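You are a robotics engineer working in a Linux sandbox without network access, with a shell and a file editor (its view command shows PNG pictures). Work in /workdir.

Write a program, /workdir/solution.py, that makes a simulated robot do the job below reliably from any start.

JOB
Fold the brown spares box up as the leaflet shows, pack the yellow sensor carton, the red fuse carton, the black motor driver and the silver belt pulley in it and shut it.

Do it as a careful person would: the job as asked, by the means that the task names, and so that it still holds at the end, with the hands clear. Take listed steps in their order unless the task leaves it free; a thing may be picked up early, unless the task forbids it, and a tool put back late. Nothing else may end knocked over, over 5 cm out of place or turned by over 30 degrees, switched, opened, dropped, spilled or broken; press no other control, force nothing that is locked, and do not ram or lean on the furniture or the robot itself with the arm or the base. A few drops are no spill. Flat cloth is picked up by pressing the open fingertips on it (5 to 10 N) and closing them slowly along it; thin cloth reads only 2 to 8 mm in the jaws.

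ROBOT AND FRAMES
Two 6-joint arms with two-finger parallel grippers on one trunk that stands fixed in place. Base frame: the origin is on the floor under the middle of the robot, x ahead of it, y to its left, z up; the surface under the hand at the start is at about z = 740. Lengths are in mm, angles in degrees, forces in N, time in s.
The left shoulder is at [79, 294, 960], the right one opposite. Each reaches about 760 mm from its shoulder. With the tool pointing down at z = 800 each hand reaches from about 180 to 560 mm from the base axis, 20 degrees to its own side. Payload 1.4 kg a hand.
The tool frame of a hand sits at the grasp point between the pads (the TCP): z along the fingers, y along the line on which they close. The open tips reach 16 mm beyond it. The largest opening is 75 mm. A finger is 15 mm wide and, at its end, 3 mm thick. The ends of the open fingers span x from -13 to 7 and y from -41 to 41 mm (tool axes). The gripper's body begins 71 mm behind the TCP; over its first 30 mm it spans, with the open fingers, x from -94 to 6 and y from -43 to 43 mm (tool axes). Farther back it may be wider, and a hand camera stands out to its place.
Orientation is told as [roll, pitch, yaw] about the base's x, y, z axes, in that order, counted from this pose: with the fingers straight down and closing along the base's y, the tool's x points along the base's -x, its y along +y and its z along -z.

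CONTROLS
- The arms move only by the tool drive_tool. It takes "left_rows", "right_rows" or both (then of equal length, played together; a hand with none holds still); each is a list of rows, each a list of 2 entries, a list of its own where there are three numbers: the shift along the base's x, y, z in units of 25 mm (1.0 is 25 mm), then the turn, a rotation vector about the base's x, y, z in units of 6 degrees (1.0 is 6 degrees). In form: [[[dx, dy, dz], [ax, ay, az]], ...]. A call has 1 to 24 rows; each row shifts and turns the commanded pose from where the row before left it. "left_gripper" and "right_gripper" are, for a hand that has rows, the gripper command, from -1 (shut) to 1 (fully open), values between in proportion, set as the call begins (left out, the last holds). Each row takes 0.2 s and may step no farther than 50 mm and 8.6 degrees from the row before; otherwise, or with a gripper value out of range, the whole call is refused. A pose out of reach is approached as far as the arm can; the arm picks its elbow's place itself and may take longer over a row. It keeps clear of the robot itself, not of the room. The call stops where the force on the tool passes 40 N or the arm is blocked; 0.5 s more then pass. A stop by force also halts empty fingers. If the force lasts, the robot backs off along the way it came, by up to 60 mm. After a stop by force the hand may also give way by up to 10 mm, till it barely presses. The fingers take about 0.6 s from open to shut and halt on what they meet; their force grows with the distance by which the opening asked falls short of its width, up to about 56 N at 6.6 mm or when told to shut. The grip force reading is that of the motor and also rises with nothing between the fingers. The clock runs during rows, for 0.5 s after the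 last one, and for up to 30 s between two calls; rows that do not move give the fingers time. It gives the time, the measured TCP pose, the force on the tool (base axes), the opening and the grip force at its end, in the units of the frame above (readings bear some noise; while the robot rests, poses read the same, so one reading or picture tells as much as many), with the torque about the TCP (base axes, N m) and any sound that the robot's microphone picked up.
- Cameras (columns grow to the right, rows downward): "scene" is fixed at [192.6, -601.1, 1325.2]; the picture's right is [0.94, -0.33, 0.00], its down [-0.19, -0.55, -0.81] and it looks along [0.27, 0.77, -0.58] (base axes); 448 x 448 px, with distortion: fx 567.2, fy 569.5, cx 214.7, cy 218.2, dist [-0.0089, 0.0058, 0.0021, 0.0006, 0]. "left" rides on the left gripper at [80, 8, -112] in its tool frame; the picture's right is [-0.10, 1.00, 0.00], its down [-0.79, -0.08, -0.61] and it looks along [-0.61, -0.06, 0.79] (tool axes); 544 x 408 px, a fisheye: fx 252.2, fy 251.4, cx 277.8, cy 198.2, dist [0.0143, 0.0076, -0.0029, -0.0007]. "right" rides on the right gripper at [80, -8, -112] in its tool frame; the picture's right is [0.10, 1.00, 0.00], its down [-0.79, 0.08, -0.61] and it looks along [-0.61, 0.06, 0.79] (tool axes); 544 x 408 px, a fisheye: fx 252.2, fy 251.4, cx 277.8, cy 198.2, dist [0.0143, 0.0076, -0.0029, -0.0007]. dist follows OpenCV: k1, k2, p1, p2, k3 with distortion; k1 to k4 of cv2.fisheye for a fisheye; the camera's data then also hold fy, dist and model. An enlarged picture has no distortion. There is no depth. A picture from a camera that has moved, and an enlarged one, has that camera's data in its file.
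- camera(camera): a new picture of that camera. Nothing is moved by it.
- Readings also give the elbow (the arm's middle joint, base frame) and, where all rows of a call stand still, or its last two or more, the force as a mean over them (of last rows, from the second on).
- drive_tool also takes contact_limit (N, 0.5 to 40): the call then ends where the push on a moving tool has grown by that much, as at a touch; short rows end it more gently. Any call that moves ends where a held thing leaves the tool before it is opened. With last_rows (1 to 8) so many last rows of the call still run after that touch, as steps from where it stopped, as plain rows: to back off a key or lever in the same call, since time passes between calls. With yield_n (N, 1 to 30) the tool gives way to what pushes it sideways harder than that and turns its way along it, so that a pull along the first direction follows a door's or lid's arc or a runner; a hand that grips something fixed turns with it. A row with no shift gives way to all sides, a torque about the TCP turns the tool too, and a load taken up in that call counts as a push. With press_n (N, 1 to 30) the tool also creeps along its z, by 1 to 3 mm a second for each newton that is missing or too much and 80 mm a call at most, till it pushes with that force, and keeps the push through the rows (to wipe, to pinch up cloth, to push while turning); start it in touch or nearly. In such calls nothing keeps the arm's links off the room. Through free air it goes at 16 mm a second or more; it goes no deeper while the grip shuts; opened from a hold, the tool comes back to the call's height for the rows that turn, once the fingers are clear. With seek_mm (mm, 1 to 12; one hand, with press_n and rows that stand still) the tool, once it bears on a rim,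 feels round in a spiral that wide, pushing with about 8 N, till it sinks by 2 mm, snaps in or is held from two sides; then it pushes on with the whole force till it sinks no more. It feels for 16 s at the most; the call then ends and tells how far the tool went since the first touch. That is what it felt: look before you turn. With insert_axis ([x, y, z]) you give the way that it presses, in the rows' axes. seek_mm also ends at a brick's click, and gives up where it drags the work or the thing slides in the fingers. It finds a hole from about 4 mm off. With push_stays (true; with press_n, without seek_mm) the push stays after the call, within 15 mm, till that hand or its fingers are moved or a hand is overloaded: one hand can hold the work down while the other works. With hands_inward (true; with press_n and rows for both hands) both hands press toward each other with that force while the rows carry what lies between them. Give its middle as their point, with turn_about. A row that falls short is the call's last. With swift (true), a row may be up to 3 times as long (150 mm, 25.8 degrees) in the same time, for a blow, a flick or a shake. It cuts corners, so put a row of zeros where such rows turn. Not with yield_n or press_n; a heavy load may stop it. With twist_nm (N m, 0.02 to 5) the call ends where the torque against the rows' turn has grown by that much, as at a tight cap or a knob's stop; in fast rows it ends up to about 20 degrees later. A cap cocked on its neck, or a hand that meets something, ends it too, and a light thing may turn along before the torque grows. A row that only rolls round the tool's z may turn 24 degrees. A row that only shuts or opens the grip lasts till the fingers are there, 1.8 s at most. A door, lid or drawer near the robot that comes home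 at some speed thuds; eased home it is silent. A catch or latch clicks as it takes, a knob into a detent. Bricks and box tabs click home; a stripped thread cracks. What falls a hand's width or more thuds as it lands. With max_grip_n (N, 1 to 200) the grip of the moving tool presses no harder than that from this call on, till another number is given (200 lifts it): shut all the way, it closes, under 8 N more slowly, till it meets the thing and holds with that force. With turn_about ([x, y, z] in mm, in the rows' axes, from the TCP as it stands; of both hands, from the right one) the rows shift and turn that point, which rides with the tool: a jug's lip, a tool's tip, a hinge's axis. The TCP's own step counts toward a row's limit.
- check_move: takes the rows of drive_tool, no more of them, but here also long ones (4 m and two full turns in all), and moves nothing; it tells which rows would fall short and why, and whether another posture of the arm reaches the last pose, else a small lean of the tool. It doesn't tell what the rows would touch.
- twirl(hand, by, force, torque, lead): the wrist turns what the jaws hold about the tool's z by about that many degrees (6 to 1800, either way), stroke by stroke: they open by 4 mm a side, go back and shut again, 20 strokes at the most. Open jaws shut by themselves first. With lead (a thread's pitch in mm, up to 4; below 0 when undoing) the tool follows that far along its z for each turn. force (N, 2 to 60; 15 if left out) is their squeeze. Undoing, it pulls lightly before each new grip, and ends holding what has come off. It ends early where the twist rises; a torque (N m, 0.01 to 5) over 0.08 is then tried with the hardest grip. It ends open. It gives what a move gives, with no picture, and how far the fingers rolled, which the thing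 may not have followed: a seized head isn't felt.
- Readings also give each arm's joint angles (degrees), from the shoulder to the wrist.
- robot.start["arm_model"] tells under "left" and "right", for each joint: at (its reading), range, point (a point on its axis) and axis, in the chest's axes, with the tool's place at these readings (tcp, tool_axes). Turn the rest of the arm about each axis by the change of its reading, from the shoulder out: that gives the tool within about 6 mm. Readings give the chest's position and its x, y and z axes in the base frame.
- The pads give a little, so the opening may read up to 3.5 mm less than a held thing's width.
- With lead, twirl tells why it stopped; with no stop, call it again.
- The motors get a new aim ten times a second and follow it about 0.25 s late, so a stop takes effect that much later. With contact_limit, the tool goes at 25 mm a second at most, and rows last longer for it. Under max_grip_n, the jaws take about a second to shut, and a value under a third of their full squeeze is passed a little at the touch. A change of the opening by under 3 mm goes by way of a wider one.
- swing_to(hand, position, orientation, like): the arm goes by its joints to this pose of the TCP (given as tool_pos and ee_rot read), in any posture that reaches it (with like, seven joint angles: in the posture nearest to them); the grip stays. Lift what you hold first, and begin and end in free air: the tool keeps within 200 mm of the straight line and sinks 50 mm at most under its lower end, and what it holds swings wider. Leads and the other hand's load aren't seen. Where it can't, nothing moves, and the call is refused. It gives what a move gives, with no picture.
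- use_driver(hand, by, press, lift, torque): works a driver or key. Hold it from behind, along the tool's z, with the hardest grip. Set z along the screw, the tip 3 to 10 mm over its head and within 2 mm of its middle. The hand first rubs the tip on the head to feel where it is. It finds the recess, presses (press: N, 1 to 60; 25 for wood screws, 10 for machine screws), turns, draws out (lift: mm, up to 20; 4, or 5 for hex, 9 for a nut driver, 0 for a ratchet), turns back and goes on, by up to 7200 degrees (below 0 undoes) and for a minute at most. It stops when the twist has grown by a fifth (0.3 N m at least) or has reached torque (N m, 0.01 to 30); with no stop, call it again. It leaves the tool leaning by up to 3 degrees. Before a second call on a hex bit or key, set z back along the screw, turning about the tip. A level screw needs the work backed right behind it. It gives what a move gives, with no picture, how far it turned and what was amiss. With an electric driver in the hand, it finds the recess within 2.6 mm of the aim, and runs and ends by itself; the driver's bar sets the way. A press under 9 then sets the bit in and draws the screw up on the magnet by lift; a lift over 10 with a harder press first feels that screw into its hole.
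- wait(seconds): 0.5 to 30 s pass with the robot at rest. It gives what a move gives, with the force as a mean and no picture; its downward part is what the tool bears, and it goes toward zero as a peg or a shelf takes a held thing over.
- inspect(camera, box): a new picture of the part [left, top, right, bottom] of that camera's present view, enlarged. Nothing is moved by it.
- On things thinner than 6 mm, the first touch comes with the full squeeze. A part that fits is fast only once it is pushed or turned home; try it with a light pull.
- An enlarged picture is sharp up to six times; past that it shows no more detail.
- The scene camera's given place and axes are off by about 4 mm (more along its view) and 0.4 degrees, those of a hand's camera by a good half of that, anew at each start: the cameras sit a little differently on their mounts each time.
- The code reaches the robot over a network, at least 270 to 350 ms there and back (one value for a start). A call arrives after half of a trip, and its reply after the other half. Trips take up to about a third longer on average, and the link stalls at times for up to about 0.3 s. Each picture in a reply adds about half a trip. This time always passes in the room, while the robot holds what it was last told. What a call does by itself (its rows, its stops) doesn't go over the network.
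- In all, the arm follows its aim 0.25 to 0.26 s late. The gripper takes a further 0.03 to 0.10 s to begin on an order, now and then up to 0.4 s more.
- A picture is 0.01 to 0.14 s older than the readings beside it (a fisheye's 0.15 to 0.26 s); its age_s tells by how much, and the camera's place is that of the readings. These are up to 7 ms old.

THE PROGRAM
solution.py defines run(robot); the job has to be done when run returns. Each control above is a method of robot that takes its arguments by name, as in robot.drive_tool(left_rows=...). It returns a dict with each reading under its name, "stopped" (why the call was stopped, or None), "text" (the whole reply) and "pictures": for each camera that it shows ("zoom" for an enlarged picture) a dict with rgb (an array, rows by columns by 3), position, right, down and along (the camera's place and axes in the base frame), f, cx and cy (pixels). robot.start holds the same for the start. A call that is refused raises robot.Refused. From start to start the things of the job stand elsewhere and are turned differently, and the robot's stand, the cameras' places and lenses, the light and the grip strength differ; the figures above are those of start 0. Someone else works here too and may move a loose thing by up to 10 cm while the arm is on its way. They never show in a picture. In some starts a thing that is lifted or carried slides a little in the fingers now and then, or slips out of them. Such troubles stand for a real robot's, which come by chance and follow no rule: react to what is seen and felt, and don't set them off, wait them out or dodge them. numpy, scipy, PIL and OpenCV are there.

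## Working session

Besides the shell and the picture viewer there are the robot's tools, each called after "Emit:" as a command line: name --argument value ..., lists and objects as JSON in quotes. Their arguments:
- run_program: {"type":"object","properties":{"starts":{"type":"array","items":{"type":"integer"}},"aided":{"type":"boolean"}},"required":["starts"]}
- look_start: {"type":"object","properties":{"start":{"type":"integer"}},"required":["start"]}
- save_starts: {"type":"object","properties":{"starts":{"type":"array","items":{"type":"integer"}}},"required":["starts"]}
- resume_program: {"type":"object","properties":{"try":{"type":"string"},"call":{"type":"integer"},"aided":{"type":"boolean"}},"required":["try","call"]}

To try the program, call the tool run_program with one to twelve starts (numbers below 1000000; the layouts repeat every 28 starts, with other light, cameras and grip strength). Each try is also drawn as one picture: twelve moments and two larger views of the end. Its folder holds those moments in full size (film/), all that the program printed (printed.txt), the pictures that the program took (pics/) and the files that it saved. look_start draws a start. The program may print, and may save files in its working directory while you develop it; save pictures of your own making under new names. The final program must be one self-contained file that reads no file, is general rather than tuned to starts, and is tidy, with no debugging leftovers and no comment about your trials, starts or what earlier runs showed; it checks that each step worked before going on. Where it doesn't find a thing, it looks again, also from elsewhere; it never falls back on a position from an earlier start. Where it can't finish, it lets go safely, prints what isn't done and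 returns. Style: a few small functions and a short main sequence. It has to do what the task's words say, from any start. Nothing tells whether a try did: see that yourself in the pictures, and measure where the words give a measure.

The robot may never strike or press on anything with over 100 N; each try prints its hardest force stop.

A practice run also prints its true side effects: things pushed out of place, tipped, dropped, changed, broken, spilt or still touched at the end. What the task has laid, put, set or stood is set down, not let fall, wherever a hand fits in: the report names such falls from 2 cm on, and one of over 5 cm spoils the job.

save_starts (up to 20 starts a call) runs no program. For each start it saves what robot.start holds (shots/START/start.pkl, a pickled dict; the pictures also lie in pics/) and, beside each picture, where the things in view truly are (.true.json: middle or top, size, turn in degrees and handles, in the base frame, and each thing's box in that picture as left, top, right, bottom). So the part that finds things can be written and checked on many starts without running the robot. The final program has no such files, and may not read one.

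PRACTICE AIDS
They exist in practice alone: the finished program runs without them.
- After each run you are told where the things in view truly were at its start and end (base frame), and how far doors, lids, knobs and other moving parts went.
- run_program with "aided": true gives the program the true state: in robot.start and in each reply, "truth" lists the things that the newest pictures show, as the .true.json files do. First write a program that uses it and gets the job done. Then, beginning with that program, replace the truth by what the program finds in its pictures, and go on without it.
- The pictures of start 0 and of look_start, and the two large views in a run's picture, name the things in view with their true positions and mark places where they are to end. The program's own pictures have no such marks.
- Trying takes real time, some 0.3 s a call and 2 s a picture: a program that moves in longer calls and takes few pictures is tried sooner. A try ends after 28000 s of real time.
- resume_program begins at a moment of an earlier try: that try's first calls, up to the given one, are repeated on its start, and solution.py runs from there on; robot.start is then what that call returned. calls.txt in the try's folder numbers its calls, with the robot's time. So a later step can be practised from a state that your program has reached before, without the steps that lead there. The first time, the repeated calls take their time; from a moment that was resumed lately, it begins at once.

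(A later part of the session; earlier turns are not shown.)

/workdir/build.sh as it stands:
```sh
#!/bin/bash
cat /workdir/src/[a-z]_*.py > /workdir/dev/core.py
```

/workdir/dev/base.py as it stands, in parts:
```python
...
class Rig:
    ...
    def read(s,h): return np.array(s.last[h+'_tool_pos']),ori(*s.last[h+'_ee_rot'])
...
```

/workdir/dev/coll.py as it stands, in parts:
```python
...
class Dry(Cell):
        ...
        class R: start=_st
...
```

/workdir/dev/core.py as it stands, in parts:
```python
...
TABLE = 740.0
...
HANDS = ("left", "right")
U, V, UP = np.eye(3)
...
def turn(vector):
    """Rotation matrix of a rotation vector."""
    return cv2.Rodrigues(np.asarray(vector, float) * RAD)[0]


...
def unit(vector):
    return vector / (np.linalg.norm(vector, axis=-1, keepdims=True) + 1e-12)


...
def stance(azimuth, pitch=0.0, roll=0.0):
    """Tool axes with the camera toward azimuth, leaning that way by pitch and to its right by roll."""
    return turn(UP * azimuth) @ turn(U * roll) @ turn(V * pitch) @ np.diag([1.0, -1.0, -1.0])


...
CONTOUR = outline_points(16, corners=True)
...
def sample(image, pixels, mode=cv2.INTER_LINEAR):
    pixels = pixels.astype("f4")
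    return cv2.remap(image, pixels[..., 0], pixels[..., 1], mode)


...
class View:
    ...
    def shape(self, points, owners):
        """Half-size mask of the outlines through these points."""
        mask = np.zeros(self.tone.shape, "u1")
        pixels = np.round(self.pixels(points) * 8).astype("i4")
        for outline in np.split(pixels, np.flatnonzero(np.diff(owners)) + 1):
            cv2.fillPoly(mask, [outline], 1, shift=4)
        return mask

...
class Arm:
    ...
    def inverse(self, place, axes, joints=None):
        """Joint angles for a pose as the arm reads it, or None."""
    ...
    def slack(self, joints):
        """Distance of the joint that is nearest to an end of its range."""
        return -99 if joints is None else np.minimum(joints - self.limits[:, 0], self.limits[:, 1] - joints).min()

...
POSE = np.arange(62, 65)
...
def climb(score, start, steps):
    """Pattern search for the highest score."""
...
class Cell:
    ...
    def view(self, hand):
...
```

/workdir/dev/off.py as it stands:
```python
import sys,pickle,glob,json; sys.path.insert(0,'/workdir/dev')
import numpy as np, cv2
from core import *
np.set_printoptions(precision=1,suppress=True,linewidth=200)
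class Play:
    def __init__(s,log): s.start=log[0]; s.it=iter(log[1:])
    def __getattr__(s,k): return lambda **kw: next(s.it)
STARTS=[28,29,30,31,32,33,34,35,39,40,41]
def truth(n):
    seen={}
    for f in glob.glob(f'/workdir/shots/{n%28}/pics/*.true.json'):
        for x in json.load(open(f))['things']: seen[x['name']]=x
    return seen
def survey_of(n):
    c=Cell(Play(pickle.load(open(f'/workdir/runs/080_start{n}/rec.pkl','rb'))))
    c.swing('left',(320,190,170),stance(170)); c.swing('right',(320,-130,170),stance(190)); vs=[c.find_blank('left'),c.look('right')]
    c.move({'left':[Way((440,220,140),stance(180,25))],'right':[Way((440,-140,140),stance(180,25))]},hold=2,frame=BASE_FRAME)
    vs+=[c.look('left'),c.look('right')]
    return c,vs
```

View /workdir/tmp/a.png

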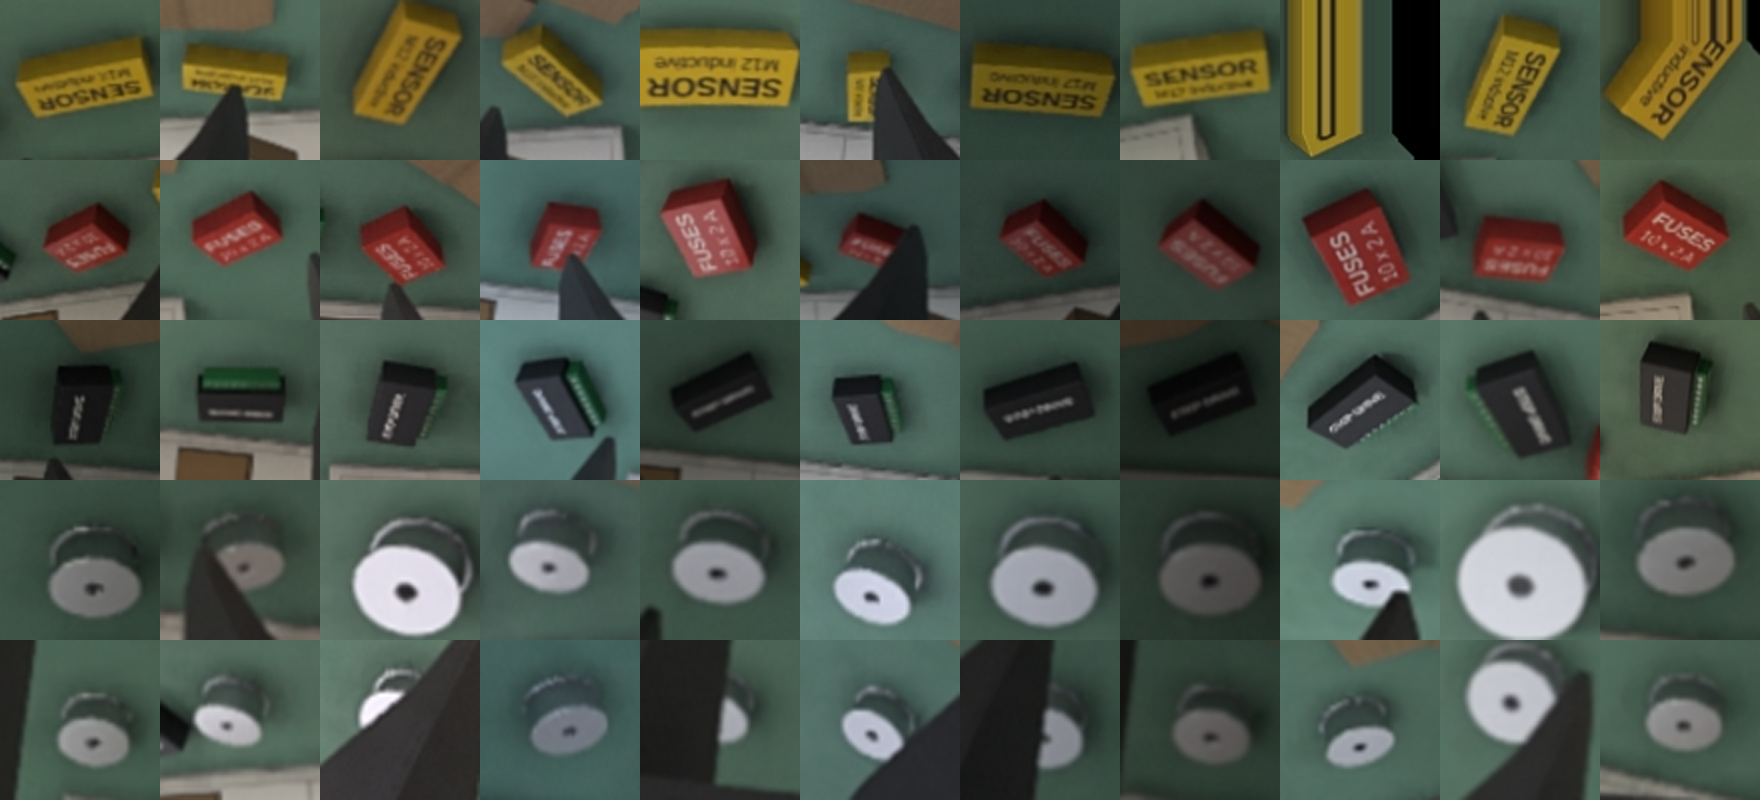

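```bash
cd /workdir && cat > src/f_parts.py <<'E'


# ---------------------------------------------------------------------------- the parts and the table

def block(length, width):
    return np.array([(u * length / 2, v * width / 2, z) for u in (1, -1) for v in (1, -1) for z in (0, 20)])


def disc(diameter):
    return np.array([turn(UP * angle) @ [diameter / 2, 0, 20] for angle in range(0, 360, 20)])


# size: length and width; shape: of what shows in the colour; colour: test of red and blue hue and of brightness
Part = namedtuple("Part", "size shape colour slot")
PARTS = {
    "yellow sensor carton": Part((75, 32), block(75, 32), lambda r, b, light: (b < -0.7) & (r > -0.05) & (r + b < -0.45), (19, 27)),
    "red fuse carton": Part((50, 36), block(50, 36), lambda r, b, light: (r > 0.25) & (r + b > 0.25), (33, -26)),
    "black motor driver": Part((62, 42), block(62, 33), lambda r, b, light: (r > -0.14) & (r - b < 0.25) & (r < 0.3) & (light < 0.72), (-28, -26)),
    "silver belt pulley": Part((39, 39), disc(39), lambda r, b, light: (np.hypot(r, b) < 0.14) & (light > 0.72), (-42, 27)),
}
STEP = 4
GRID = np.stack(np.meshgrid(np.arange(60, 780, STEP), np.arange(-520, 640, STEP), [TABLE], indexing="ij"), -1)[:, :, 0]


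def laid(points, pose):
    """Base-frame places of a thing's points when it lies on the table at pose (x, y, yaw)."""
    return np.asarray(points) @ turn(UP * pose[2]).T + [pose[0], pose[1], TABLE]


def likeness(view, shape, pose, patch):
    """Shared part of a convex patch of the picture and a shape's outline."""
    outline = cv2.convexHull(view.pixels(laid(shape, pose)).astype("f4"))
    shared = cv2.intersectConvexConvex(outline, patch)[0]
    return shared / (cv2.contourArea(outline) + cv2.contourArea(patch) - shared)


def sightings(view, name):
    """Likeness and pose of each patch of a part's colour that is about its size and lies on mat or card."""
    part, green = PARTS[name], view.rgb[..., 1]
    mask = part.colour(view.hue[..., 0], view.hue[..., 1], green / np.median(green[view.mat | view.card])).astype("u1")
    mask = cv2.morphologyEx(cv2.morphologyEx(mask, cv2.MORPH_CLOSE, np.ones((3, 3))), cv2.MORPH_OPEN, np.ones((3, 3)))
    places = GRID[::2, ::2].reshape(-1, 3)
    pixels, found = view.pixels(places + part.shape.mean(0)), []
    for contour in cv2.findContours(mask, cv2.RETR_EXTERNAL, cv2.CHAIN_APPROX_NONE)[0]:
        hull, area = cv2.convexHull(contour), cv2.contourArea(contour)
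        if not 60 < area < 12000:
            continue
        middle = contour.mean((0, 1))
        patch = (hull + 0.5 * unit(hull - middle)).astype("f4")
        ring = contour + 7 * unit(contour - middle)
        place = places[np.linalg.norm(pixels - middle, axis=1).argmin()]
        seeds = [np.array([*place[:2], yaw]) for yaw in range(0, 180, 20)]
        seed = max(seeds, key=lambda pose: likeness(view, part.shape, pose, patch))
        if sample((view.mat | view.card).astype("f4"), ring).mean() > 0.5 and likeness(view, part.shape, seed, patch) > 0.3:
            pose, fit = climb(lambda pose: likeness(view, part.shape, pose, patch), seed, np.diag([4, 4, 8]))
            found.append((fit * area / cv2.contourArea(hull), pose))
    return found
E
./build.sh; cat > tmp/s3.py <<'E'
import sys,time; sys.path.insert(0,'/workdir/dev')
from off import *
S=pickle.load(open('/workdir/tmp/survey.pkl','rb'))
t0=time.time()
for name in PARTS:
    print(name)
    for n in STARTS:
        c,vs=S[n]; t=truth(n)[name]; p=np.array([*t['centre'][:2],t['yaw']]); good=[];bad=[]
        for v in vs:
            for f,q in sightings(v,name):
                e=q-p; e[2]=(e[2]+90)%180-90
                if np.hypot(*e[:2])<30: good.append('%.2f(%d,%d,%d)'%(f,*e))
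                elif f>.45: bad.append('%.2f(%d,%d)'%(f,*q[:2]))
        print(' ',n,*good,'|',*bad)
print(time.time()-t0)
E
python3 tmp/s3.py
```

```text
yellow sensor carton
  28 0.91(-3,7,2) 0.93(-1,4,1) 0.89(1,6,0) |
  29 0.82(-7,-13,-3) 0.85(-9,-1,0) 0.87(-9,-1,-2) |
  30 0.80(-5,3,3) 0.61(-9,1,-4) 0.93(-10,2,1) 0.82(2,4,4) |
  31 0.87(-4,-5,-3) 0.89(-7,-1,-3) 0.84(-5,0,3) |
  32 0.39(10,28,-67) 0.83(-2,-4,-4) 0.93(-8,-3,0) 0.46(0,-9,-15) |
  33 0.88(5,-3,0) 0.75(3,-2,-8) 0.66(14,-6,2) |
  34 0.58(3,-8,4) 0.85(3,0,-2) 0.92(0,0,0) 0.85(4,0,-1) |
  35 0.91(-18,-7,-1) 0.93(-10,2,1) 0.88(-8,0,0) |
  39 0.95(11,1,-2) 0.81(13,1,-3) |
  40 0.82(9,-5,3) 0.93(0,-6,-1) 0.86(14,9,1) |
  41 0.91(-18,0,3) 0.76(-10,-4,9) 0.62(-6,-5,-6) |
red fuse carton
  28 0.90(0,7,1) 0.36(17,-8,-72) 0.91(1,4,3) 0.93(3,6,3) |
  29 0.71(0,-17,-4) 0.38(10,16,-78) 0.91(-10,-3,0) 0.86(-11,-3,9) |
  30 0.91(-4,2,-2) 0.75(-4,5,-2) 0.94(7,5,-2) |
  31 0.92(-6,-4,0) 0.85(-5,0,-8) 0.88(-2,2,2) |
  32 0.93(-6,-2,-2) 0.93(-8,-2,0) 0.92(-5,-1,2) |
  33 0.88(0,-14,5) 0.75(4,-11,-86) 0.91(13,-6,0) |
  34 0.92(6,0,-1) 0.92(1,2,0) 0.92(5,2,2) |
  35 0.46(4,-3,-54) 0.77(2,6,-17) 0.91(6,4,3) | 0.74(483,-249)
  39 0.92(8,-2,-1) 0.89(12,0,4) 0.93(5,0,1) |
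  40 0.92(-4,-9,-1) 0.90(-4,-5,2) 0.94(9,2,1) |
  41 0.39(8,27,9) 0.92(-10,-2,0) 0.88(-9,-4,2) |
black motor driver
  28 0.64(9,5,5) 0.34(6,0,32) 0.72(10,3,5) |
  29 0.51(19,4,0) |
  30 0.65(-2,-2,2) 0.72(9,0,2) |
  31 0.54(5,-4,-12) |
  32 0.69(-8,-7,1) 0.77(-6,0,-5) |
  33 0.56(9,-7,-7) 0.61(21,-10,-6) |
  34 0.74(1,2,-12) 0.57(2,0,1) 0.80(2,1,-5) |
  35 0.62(-2,-3,3) 0.77(-2,1,2) |
  39 0.78(6,-2,7) 0.72(8,4,17) |
  40 0.61(-6,-2,-8) 0.42(-3,-4,-1) 0.84(7,6,-4) |
  41 0.68(-8,-5,-2) 0.78(-9,-2,-1) |
silver belt pulley
  28 0.79(2,9,-25) 0.75(2,11,-20) 0.87(4,6,-17) |
  29 0.84(-13,-8,-52) 0.75(-13,2,-37) 0.74(-11,-1,-29) | 0.58(601,-92)
  30 0.68(3,10,-17) 0.38(-19,-2,-16) 0.35(-7,16,-16) 0.58(-2,9,-15) | 0.57(547,-124)
  31 0.76(-11,-2,-23) 0.65(-6,-9,-11) 0.49(-11,2,-18) 0.84(-6,-1,-25) | 0.54(557,-261) 0.54(563,-258)
  32 0.77(-11,4,13) 0.81(-5,2,28) |
  33 0.71(-15,-5,78) 0.81(0,0,69) 0.69(5,1,83) 0.80(13,-4,81) | 0.57(604,-154)
  34 0.73(3,7,-82) 0.49(-2,10,82) 0.79(4,8,89) 0.57(-1,2,76) |
  35 0.59(-6,6,58) 0.71(-2,11,52) 0.53(-4,3,66) | 0.56(479,-137)
  39 0.84(0,-3,14) 0.84(5,5,-7) 0.80(8,2,-7) |
  40 0.80(4,3,-51) 0.70(-20,-2,-55) 0.72(0,4,-65) | 0.55(499,-109)
  41 0.83(-8,0,-16) 0.79(-9,4,-23) 0.88(-10,-1,-41) |
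1.7139310836791992
```

```bash
cd /workdir && cat > tmp/s4.py <<'E'
import sys; sys.path.insert(0,'/workdir/dev')
from off import *
S=pickle.load(open('/workdir/tmp/survey.pkl','rb'))
rows=[]
for name in ['black motor driver','silver belt pulley']:
  for kind in range(3):
    row=[]
    for n in STARTS:
        c,vs=S[n]; t=truth(n)[name]; p=np.array(t['centre'],float)
        v=sorted(vs,key=lambda v:np.linalg.norm(v.place-p))[0]; px=v.pixels(p[None])[0]
        g=v.rgb[...,1]; light=g/np.median(g[v.mat|v.card])
        if kind==0: im=np.dstack([np.clip(light*100,0,255)]*3).astype('u1')
        elif kind==1: im=np.dstack([np.clip(128+v.hue[...,1]*300,0,255),np.full(g.shape,128),np.clip(128+v.hue[...,0]*300,0,255)]).astype('u1')
        else: im=np.dstack([PARTS[name].colour(v.hue[...,0],v.hue[...,1],light)*255,v.mat*100,v.card*100]).astype('u1')
        row.append(cv2.resize(cv2.getRectSubPix(im,(80,80),tuple(map(float,px))),(160,160),interpolation=cv2.INTER_NEAREST))
    rows.append(np.hstack(row))
cv2.imwrite('/workdir/tmp/a.png',np.vstack(rows))
E
python3 tmp/s4.py
```

```text
(no output)
```

View /workdir/tmp/a.png

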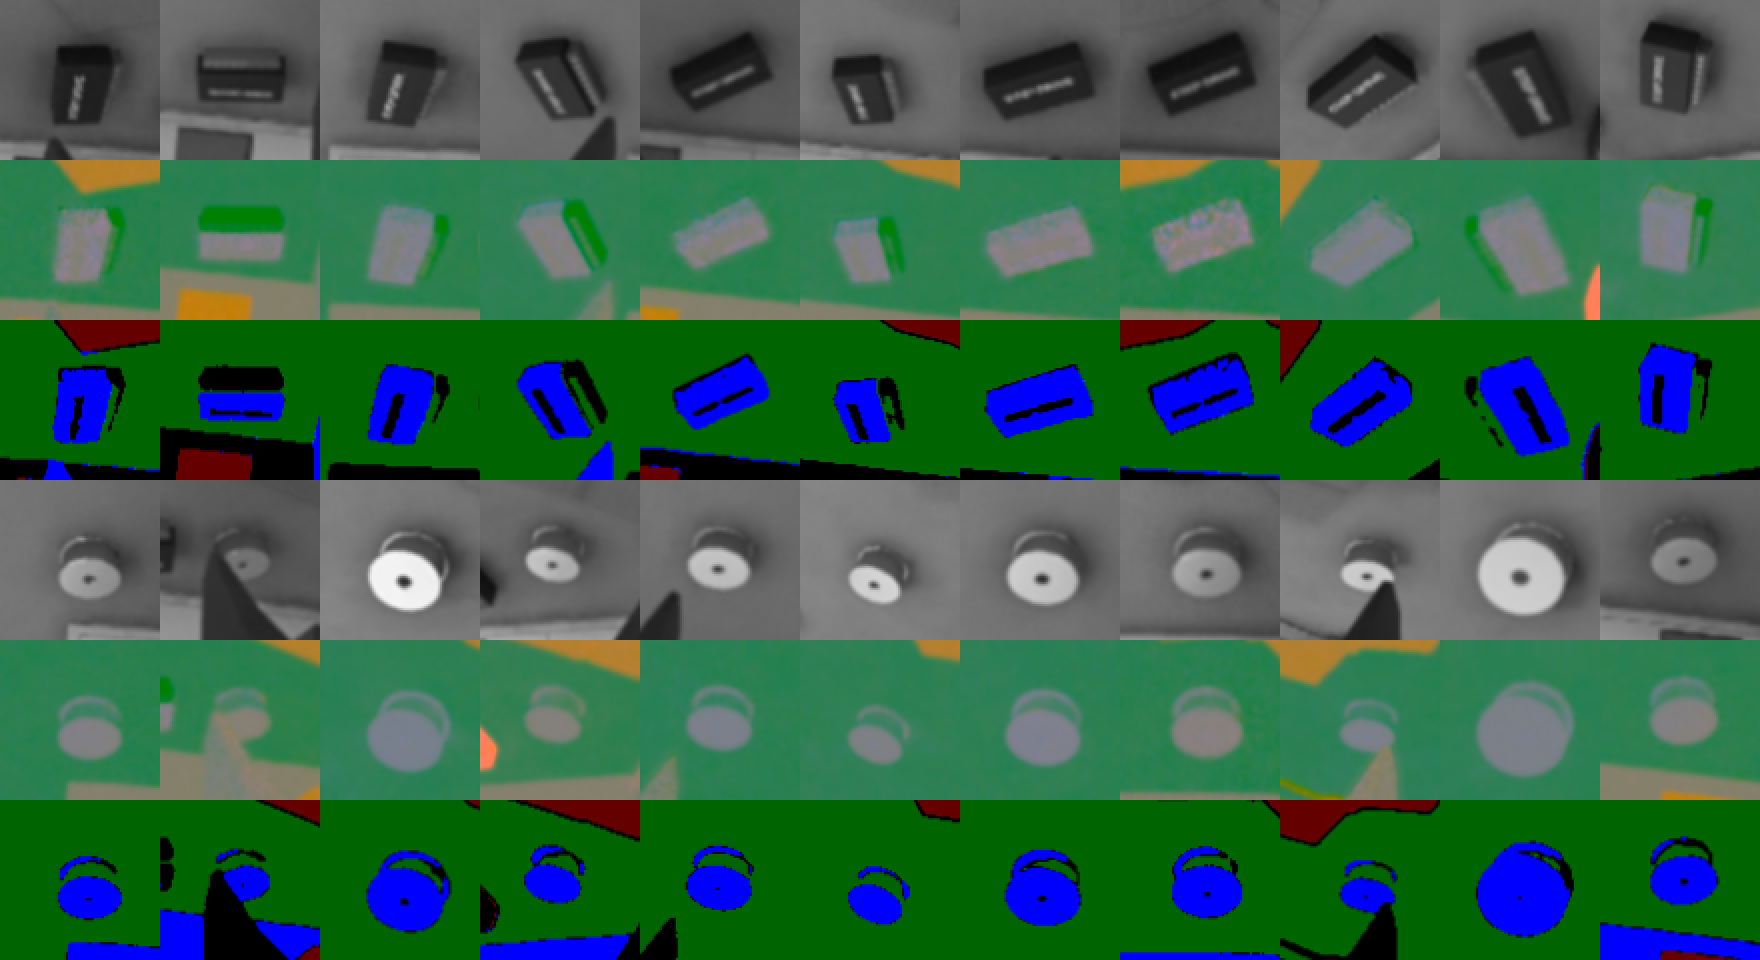

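```bash
cd /workdir && python3 - <<'E'
s=open('src/f_parts.py').read()
s=s.replace('''block(62, 33), lambda r, b, light: (r > -0.14) & (r - b < 0.25) & (r < 0.3) & (light < 0.72), (-28, -26)),''','''block(62, 37), (-28, -26), lambda r, b, light: (
        (r < 0.25) & (r - b < 0.25) & (light < np.where(r > -0.14, 0.8, 0.4)) | (r < -0.3) & (r + b < -0.66))),''')
s=s.replace('''disc(39), lambda r, b, light: (np.hypot(r, b) < 0.14) & (light > 0.72), (-42, 27)),''','''disc(36), (-42, 27), lambda r, b, light: (np.hypot(r, b) < 0.14) & (light > 0.85)),''')
s=s.replace('''lambda r, b, light: (b < -0.7) & (r > -0.05) & (r + b < -0.45), (19, 27)),''','''(19, 27), lambda r, b, light: (b < -0.7) & (r > -0.05) & (r + b < -0.45)),''')
s=s.replace('''lambda r, b, light: (r > 0.25) & (r + b > 0.25), (33, -26)),''','''(33, -26), lambda r, b, light: (r > 0.25) & (r + b > 0.25)),''')
s=s.replace('"size shape colour slot"','"size shape slot colour"')
s=s.replace('''    mask = cv2.morphologyEx(cv2.morphologyEx(mask, cv2.MORPH_CLOSE, np.ones((3, 3))), cv2.MORPH_OPEN, np.ones((3, 3)))
''','''    mask = cv2.medianBlur(mask, 5)
''')
s=s.replace('''    for contour in cv2.findContours(mask, cv2.RETR_EXTERNAL, cv2.CHAIN_APPROX_NONE)[0]:
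        hull, area = cv2.convexHull(contour), cv2.contourArea(contour)''','''    for contour in cv2.findContours(mask, cv2.RETR_LIST, cv2.CHAIN_APPROX_NONE)[0]:
        hull, area = cv2.convexHull(contour), -cv2.contourArea(contour, oriented=True)''')
s=s.replace("fit * area / cv2.contourArea(hull)","fit * np.sqrt(area / cv2.contourArea(hull))")
open('src/f_parts.py','w').write(s)
E
./build.sh; python3 tmp/s3.py | tail -26
```

```text
  41 0.39(7,24,8) 0.93(-10,-2,0) 0.89(-9,-4,3) |
black motor driver
  28 0.78(3,7,-1) 0.77(2,8,5) 0.84(4,4,1) |
  29 0.65(-12,7,4) 0.90(-8,-1,3) |
  30 0.74(-4,0,-1) 0.55(-11,11,37) 0.79(6,2,-2) |
  31 0.49(-13,1,18) 0.63(-5,3,13) 0.83(0,3,1) |
  32 0.85(-11,-3,-4) 0.85(-7,-2,-5) |
  33 0.72(6,-2,1) 0.61(1,1,20) 0.76(16,-6,1) |
  34 0.78(1,1,-5) 0.77(0,3,-3) 0.82(1,1,-5) |
  35 0.78(-6,1,-4) 0.84(-3,1,2) |
  39 0.84(2,1,6) 0.82(5,0,9) |
  40 0.80(-8,-5,-3) 0.81(-8,1,-8) 0.86(5,3,0) |
  41 0.84(-9,-1,-4) 0.82(-10,-3,-1) |
silver belt pulley
  28 0.71(0,8,-4) 0.68(0,13,-18) 0.76(3,6,-5) |
  29 0.77(-15,-9,-41) 0.67(-14,4,-13) 0.76(-11,0,-19) |
  30 0.60(2,13,-15) 0.38(-19,-4,-12) 0.40(-6,17,-25) 0.60(0,7,-30) | 0.53(561,-128)
  31 0.70(-12,-1,-21) 0.76(-6,-10,-25) 0.71(-12,1,-7) 0.79(-6,-1,-29) |
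  32 0.72(-12,7,-1) 0.72(-7,1,10) | 0.49(488,-502)
  33 0.68(-14,-5,88) 0.73(-1,1,-76) 0.64(4,4,88) 0.73(12,-3,87) | 0.56(607,-157)
  34 0.68(2,7,85) 0.61(2,9,81) 0.70(3,10,76) 0.56(-2,2,86) |
  35 0.58(-6,5,54) 0.64(-3,12,53) 0.53(-6,2,66) | 0.47(478,-136)
  39 0.76(-1,-3,-7) 0.79(4,6,9) 0.71(7,1,5) |
  40 0.71(3,5,-60) 0.66(-22,-1,-78) 0.68(-1,4,-66) |
  41 0.74(-10,0,-35) 0.72(-10,6,-37) 0.78(-11,-1,-31) | 0.51(483,-454) 0.51(480,-452)
1.6731460094451904
```

```bash
cd /workdir && python3 - <<'E'
s=open('src/f_parts.py').read()
s=s.replace('''    mask = cv2.medianBlur(mask, 5)
''','''    mask = cv2.medianBlur(mask, 3) if part.size[0] > part.size[1] else cv2.morphologyEx(mask, cv2.MORPH_OPEN, np.ones((4, 4)), anchor=(-1, -1))
''').replace("np.ones((4, 4)), anchor=(-1, -1)","cv2.getStructuringElement(cv2.MORPH_ELLIPSE, (5, 5))").replace("disc(36)","disc(39)")
open('src/f_parts.py','w').write(s)
E
./build.sh; python3 tmp/s3.py | tail -25
```

```text
black motor driver
  28 0.80(5,9,-2) 0.83(3,6,1) 0.84(6,5,1) |
  29 0.66(-11,5,2) 0.93(-8,-1,3) |
  30 0.82(-4,0,-2) 0.57(-11,13,41) 0.84(6,3,-1) |
  31 0.53(-13,1,18) 0.61(-6,3,12) 0.83(0,3,1) |
  32 0.85(-11,-2,-4) 0.85(-7,-2,-5) |
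  33 0.72(6,-2,1) 0.60(0,1,20) 0.75(15,-5,2) |
  34 0.79(1,1,-5) 0.78(0,3,-3) 0.83(2,1,-4) |
  35 0.84(-6,1,-3) 0.84(-3,1,2) |
  39 0.84(2,1,6) 0.82(5,0,8) |
  40 0.82(-8,-5,-3) 0.79(-8,3,-14) 0.86(5,3,1) |
  41 0.84(-9,-1,-3) 0.82(-10,-4,-3) |
silver belt pulley
  28 0.84(2,9,-6) 0.74(2,11,7) 0.88(4,6,-17) |
  29 0.85(-13,-8,-54) 0.76(-13,2,-37) |
  30 0.67(4,10,-17) 0.62(-2,12,-12) 0.87(5,5,-3) | 0.54(560,-128)
  31 0.79(-10,-2,-18) 0.76(-6,-9,12) 0.83(-9,1,-5) 0.91(-4,0,-35) |
  32 0.77(-11,4,21) 0.83(-5,1,28) | 0.46(472,-507) 0.46(490,-504)
  33 0.70(-14,-6,-64) 0.83(1,-1,-76) 0.69(5,1,86) 0.82(13,-4,81) |
  34 0.75(3,7,-82) 0.79(3,9,-88) 0.84(2,2,86) |
  35 0.81(-3,6,58) 0.74(-2,11,52) 0.85(-1,3,64) | 0.57(479,-137)
  39 0.86(0,-3,14) 0.86(5,5,-17) 0.82(9,2,-9) | 0.48(639,-265)
  40 0.82(4,3,-71) 0.81(-18,-2,-69) 0.87(2,3,-66) |
  41 0.84(-9,0,-24) 0.82(-9,4,-31) 0.90(-9,-1,-37) | 0.48(485,-456) 0.46(483,-454)
1.7035739421844482
```

```bash
cd /workdir && python3 - <<'E'
import pickle
G={**pickle.load(open('tmp/grid0.pkl','rb')),**pickle.load(open('tmp/grid1.pkl','rb'))}
for k in ['far','near','fear','bear','front','nwing','fwing','flap','lid']:
    for x in (365,390,415):
        print('%-6s'%k,x,' | '.join('%3d %3d %2d'%tuple(G[k,0,x,y]) if G.get((k,0,x,y)) is not None else '    --    ' for y in (-20,30,80,130,180,230)))
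E
grep -n "def place_card" -B3 -A12 src/e_fold.py | head -5; ls runs | tail -20; sed -n 1,200p bak/src_079/g_lid.py | head -5
```

```text
far    365  25  18  8 |  26  16 20 |  29  15 14 |  33  17 15 |  36  21 11 |  35  25  6
far    390  24  42 10 |  25  40 20 |  28  38 11 |  33  41 17 |  33  45 15 |  33  49 10
far    415     --     |  24  64  7 |  29  62 11 |  34  65 16 |  32  70 18 |  31  74 14
near   365  23 -10 20 |  23 -10 31 |  23  -9 38 |  24  -9 38 |  23  -9 38 |  20  -9 25
near   390  23  13 24 |  23  13 34 |  23  14 38 |  24  14 38 |  24  14 38 |  24  15 17
near   415  23  37 28 |  23  37 37 |  23  38 38 |  24  38 38 |  23  39 32 |  24  39  7
fear   365  50  49 15 |  50  50 13 |  50  50  7 |  50  50 12 |     --     |     --    
fear   390  50  74 12 |  50  75 12 |  50  75  6 |  50  75 11 |     --     |     --    
fear   415  50  99 17 |  50 100 11 |  50 100 14 |  50 100 11 |     --     |     --    
bear   365  42  37 15 |  42  37 16 |  42  37 14 |  42  37  9 |     --     |     --    
bear   390  42  63 13 |  42  62 13 |  42  61 16 |     --     |     --     |     --    
bear   415  42  88 12 |  42  87 18 |  42  86  5 |     --     |     --     |     --    
front  365  31  67 38 |  35  63 37 |  37  62 36 |  40  62 33 |  43  63 28 |  44  63  6
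front  390  33  92 35 |  35  87 35 |  37  86 33 |  40  86 29 |  43  86 19 |     --    
front  415  34 116 33 |  36 112 32 |  38 110 30 |  41 110 26 |  44 109  5 |     --    
nwing  365  29  14  8 |  29  13  7 |  29  14 10 |  29   0 12 |  29   1 21 |  29   1 31
nwing  390     --     |  29  25  8 |  29  23 11 |  29  24 17 |  29  25 25 |  29  25 34
nwing  415     --     |  29  49 11 |  29  48 16 |  29  48 21 |  29  49 29 |  29  50 38
fwing  365  30  24 10 |  30  20 15 |  29  15 18 |  25  13 21 |  22  14 13 |  23  16 16
fwing  390  27  48 14 |  30  44  8 |  29  39  9 |  24  37 20 |  22  38 11 |  22  40 15
fwing  415  27  72  6 |  29  68  8 |  29  64  6 |  24  60 20 |  22  62 10 |     --    
flap   365  36  51 27 |  30  50 39 |  24  47 39 |  20  48 39 |  17  49 39 |  20  51 39
flap   390  35  75 18 |  30  73 37 |  24  72 39 |  20  71 39 |  19  73 39 |  22  75 39
flap   415  33  99  4 |  29  96 29 |  24  96 39 |  20  95 39 |  20  97 39 |  23  99 39
lid    365  40  74 15 |  40  73 10 |     --     |     --     |     --     |     --    
lid    390  40  99 14 |  40  99  8 |     --     |     --     |     --     |     --    
lid    415  39 124 12 |  40 124  6 |     --     |     --     |     --     |     --    
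50-    cell.forget(POSE, target, [15, 15, 5])
51-
52-
53:def place_card(cell, target, spots):
54-    """Slides the card until it lies where both hands can work round it."""
071_start10
072_start10
073_start10
074_start10
075_start10
076_start10
077_start10
078_start10
079_start10
080_start28
080_start29
080_start30
080_start31
080_start32
080_start33
080_start34
080_start35
080_start39
080_start40
080_start41


# ---------------------------------------------------------------------------- the lid

def lid_angles(back, total, flap=0):
```

```bash
cd /workdir && cat > tmp/s5.py <<'E'
import sys,time; sys.path.insert(0,'/workdir/dev')
from off import *
from coll import ARMS
GRIP=np.array([-2,0,8.])
def ok(h,p,R,m=5): return ARMS[h].slack(ARMS[h].inverse(p-R@GRIP,R))>m
for n in range(14):
    out=[]
    for name in PARTS:
        t=truth(n)[name]; p=np.array([*t['centre'][:2],748.]); best=[]
        for h in HANDS:
            azs=[(a,0) for a in range(0,360,20)] if 'pulley' in name else [(t['yaw']+k+m,m) for k in(0,180) for m in (0,10,-10)]
            for az,m in azs:
                for pitch in (15,25,35,45,0,-15):
                    for roll in (0,8,-8,15,-15):
                        cost=abs(m)+abs(roll)*1.5+abs(pitch-15)/2
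                        if best and cost>=min(best)[0]: continue
                        if ok(h,p,stance(az,pitch,roll)): best.append((cost,h[0],az%360,pitch,roll,m))
        d=min(np.hypot(p[0]-79,p[1]-y) for y in (294,-294))
        out.append('%s d%d %-22s'%(name[:3],d,'%s az%d p%d r%d m%d'%min(best)[1:] if best else '--'))
    print(n,*out)
E
time python3 tmp/s5.py
```

```text
0 yel d462 l az273 p15 r0 m0      red d527 l az106 p25 r0 m0      bla d533 r az191 p25 r0 m0      sil d495 r az100 p15 r0 m0     
1 yel d555 l az250 p15 r15 m0     red d503 l az125 p15 r0 m0      bla d562 r az279 p15 r15 m0     sil d589 l az140 p35 r0 m0     
2 yel d440 l az154 p15 r0 m0      red d536 r az228 p25 r0 m0      bla d511 r az174 p15 r0 m0      sil d392 r az80 p15 r0 m0      
3 yel d521 l az205 p25 r0 m0      red d560 r az180 p25 r0 m0      bla d492 r az193 p15 r0 m0      sil d542 l az120 p25 r0 m0     
4 yel d364 l az267 p15 r0 m0      red d433 l az179 p15 r0 m0      bla d533 l az141 p25 r0 m0      sil d494 r az100 p15 r0 m0     
5 yel d610 r az194 p35 r0 m0      red d586 l az223 p45 r8 m0      bla d543 r az194 p25 r0 m0      sil d474 r az80 p15 r0 m0      
6 yel d420 l az257 p15 r0 m0      red d506 l az196 p15 r0 m0      bla d502 r az125 p15 r0 m0      sil d430 r az100 p15 r0 m0     
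7 yel d454 l az90 p15 r0 m0       red d439 r az217 p15 r0 m0      bla d505 l az132 p15 r0 m0      sil d468 r az100 p15 r0 m0     
8 yel d495 l az184 p15 r0 m0      red d550 r az231 p25 r0 m0      bla d462 r az184 p15 r0 m0      sil d550 l az120 p25 r0 m0     
9 yel d495 l az67 p15 r0 m0       red d525 l az143 p15 r0 m0      bla d512 r az268 p15 r0 m0      sil d404 r az100 p15 r0 m0     
10 yel d501 l az201 p15 r0 m0      red d582 l az158 p35 r0 m0      bla d616 r az258 p45 r8 m-10    sil d566 r az180 p25 r0 m0     
11 yel d270 l az308 p15 r0 m0      red d361 l az211 p15 r0 m0      bla d460 l az132 p15 r0 m0      sil d542 l az120 p25 r0 m0     
12 yel d439 l az158 p15 r0 m0      red d527 r az277 p25 r0 m0      bla d470 r az216 p15 r0 m0      sil d354 r az100 p15 r0 m0     
13 yel d325 l az156 p15 r0 m0      red d452 l az228 p15 r0 m0      bla d493 l az144 p15 r0 m0      sil d497 r az100 p15 r0 m0     
real	1m7.367s
user	1m7.075s
sys	0m0.040s
```

```bash
cd /workdir && python3 - <<'E'
s=open('src/f_parts.py').read()
s=s.replace('''    mask = cv2.medianBlur(mask, 3) if part.size[0] > part.size[1] else cv2.morphologyEx(mask, cv2.MORPH_OPEN, cv2.getStructuringElement(cv2.MORPH_ELLIPSE, (5, 5)))
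''','''    mask = cv2.morphologyEx(mask, cv2.MORPH_OPEN, round_brush(2)) if is_round(name) else cv2.medianBlur(mask, 3)
''')
s=s.replace('''def laid(points, pose):
    """Base-frame places of a thing's points when it lies on the table at pose (x, y, yaw)."""
    return np.asarray(points) @ turn(UP * pose[2]).T + [pose[0], pose[1], TABLE]
''','''def is_round(name):
    return len(set(PARTS[name].size)) == 1


def round_brush(radius):
    return cv2.getStructuringElement(cv2.MORPH_ELLIPSE, (2 * radius + 1,) * 2)


def laid(points, pose):
    """Base-frame places of a thing's points when it lies on the table at pose (x, y, yaw)."""
    return np.asarray(points) @ turn(UP * pose[2]).T + [pose[0], pose[1], TABLE]


def cells(points):
    """Column and row of points in the grid over the table."""
    return ((points - GRID[0, 0])[..., 1::-1] / STEP).astype("f4")


def covered(points):
    """The grid's cells within the convex hull of points."""
    return cv2.fillConvexPoly(np.zeros(GRID.shape[:2], "u1"), cv2.convexHull(cells(points).round().astype("i4")), 1)


def distances(mask):
    """From each cell of the grid to the nearest that is set."""
    return cv2.distanceTransform((mask == 0).astype("u1"), cv2.DIST_L2, 5) * STEP


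def read(chart, points):
    return sample(chart, cells(points)[None])[0]
''')
s=s.replace('''        if sample((view.mat | view.card).astype("f4"), ring).mean() > 0.5 and likeness(view, part.shape, seed, patch) > 0.3:''','''        if sample((view.mat | view.card).astype("f4"), ring).mean() > 0.5 and likeness(view, part.shape, seed, patch) > 0.4:''')
s+='''

class Table:
    """Where the parts lie, and how much room there is on the mat."""

    def __init__(self, cell, views):
        self.parts = {}
        self.watch(views)
        mat = np.any([sample(view.mat.astype("u1"), view.pixels(GRID), cv2.INTER_NEAREST) for view in views], axis=0)
        mat = cv2.morphologyEx(mat.astype("u1"), cv2.MORPH_OPEN, round_brush(1))
        blank = covered(laid(CONTOUR[0], cell.state[POSE]))
        loose = blank | cv2.dilate(self.taken(), round_brush(6))
        regions = cv2.connectedComponents(cv2.morphologyEx(mat | loose, cv2.MORPH_CLOSE, round_brush(1)))[1]
        free = regions == regions[blank > 0].max()
        table = covered(GRID[free & (mat > 0)])
        self.to_fixtures = distances(table & ~free)
        self.room = np.minimum(self.to_fixtures, distances(1 - table))

    def watch(self, views):
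        """Notes where the views show parts."""
        for name in PARTS:
            found = [(fit - np.linalg.norm(view.place[:2] - pose[:2]) / 2000, pose)
                     for view in views for fit, pose in sightings(view, name)]
            fit, pose = max(found, key=lambda sighting: sighting[0], default=(0, None))
            if fit > 0.62:
                self.parts[name] = pose

    def footprint(self, name):
        return laid(block(*PARTS[name].size), self.parts[name])

    def taken(self, but=None):
        """The grid's cells on which parts lie."""
        return sum((covered(self.footprint(name)) for name in self.parts if name != but), np.zeros(GRID.shape[:2], "u1"))
'''
open('src/f_parts.py','w').write(s)
E
./build.sh; cat > tmp/s6.py <<'E'
import sys,time; sys.path.insert(0,'/workdir/dev')
from off import *
S=pickle.load(open('/workdir/tmp/survey.pkl','rb'))
ims=[]
for n in STARTS:
    c,vs=S[n]; t0=time.time(); T=Table(c,vs); print(n,'%.1f'%(time.time()-t0),[(T.parts[k][:2]-truth(n)[k]['centre'][:2]).round() if k in T.parts else None for k in PARTS])
    im=np.dstack([np.clip(T.room*4,0,255),np.clip(T.room*60,0,120)+T.taken()*100,(T.to_fixtures==0)*255]).astype('u1')
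    for p in cells(laid(CONTOUR[0],c.state[POSE])): cv2.circle(im,tuple(int(x) for x in p),0,(255,255,255),-1)
    ims.append(im[::-1,::-1])
ims.append(ims[0]*0)
cv2.imwrite('tmp/a.png',cv2.resize(np.vstack([np.hstack(ims[i:i+4]) for i in (0,4,8)]),None,fx=1.5,fy=1.5))
E
python3 tmp/s6.py
```

```text
28 0.3 [array([-1.,  4.]), array([2., 4.]), array([6., 5.]), array([4., 6.])]
29 0.2 [array([-10.,  -1.]), array([-10.,  -3.]), array([-8., -1.]), array([-13.,  -8.])]
30 0.2 [array([-10.,   2.]), array([7., 5.]), array([6., 3.]), array([5., 5.])]
31 0.2 [array([-8., -2.]), array([-6., -4.]), array([-0.,  3.]), array([-4.,  0.])]
32 0.2 [array([-8., -3.]), array([-8., -2.]), array([-8., -2.]), array([-5.,  1.])]
33 0.2 [array([ 6., -3.]), array([13., -6.]), None, array([13., -4.])]
34 0.2 [array([-0.,  0.]), array([2., 2.]), array([2., 1.]), array([2., 2.])]
35 0.2 [array([-10.,   2.]), array([6., 4.]), array([-4.,  1.]), array([-1.,  4.])]
39 0.2 [array([12.,  1.]), array([6., 0.]), array([2., 1.]), array([6., 5.])]
40 0.2 [array([-0., -6.]), array([10.,  2.]), array([5., 3.]), array([2., 3.])]
41 0.2 [array([-18.,   0.]), array([-10.,  -2.]), array([-10.,  -1.]), array([-10.,  -1.])]
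```

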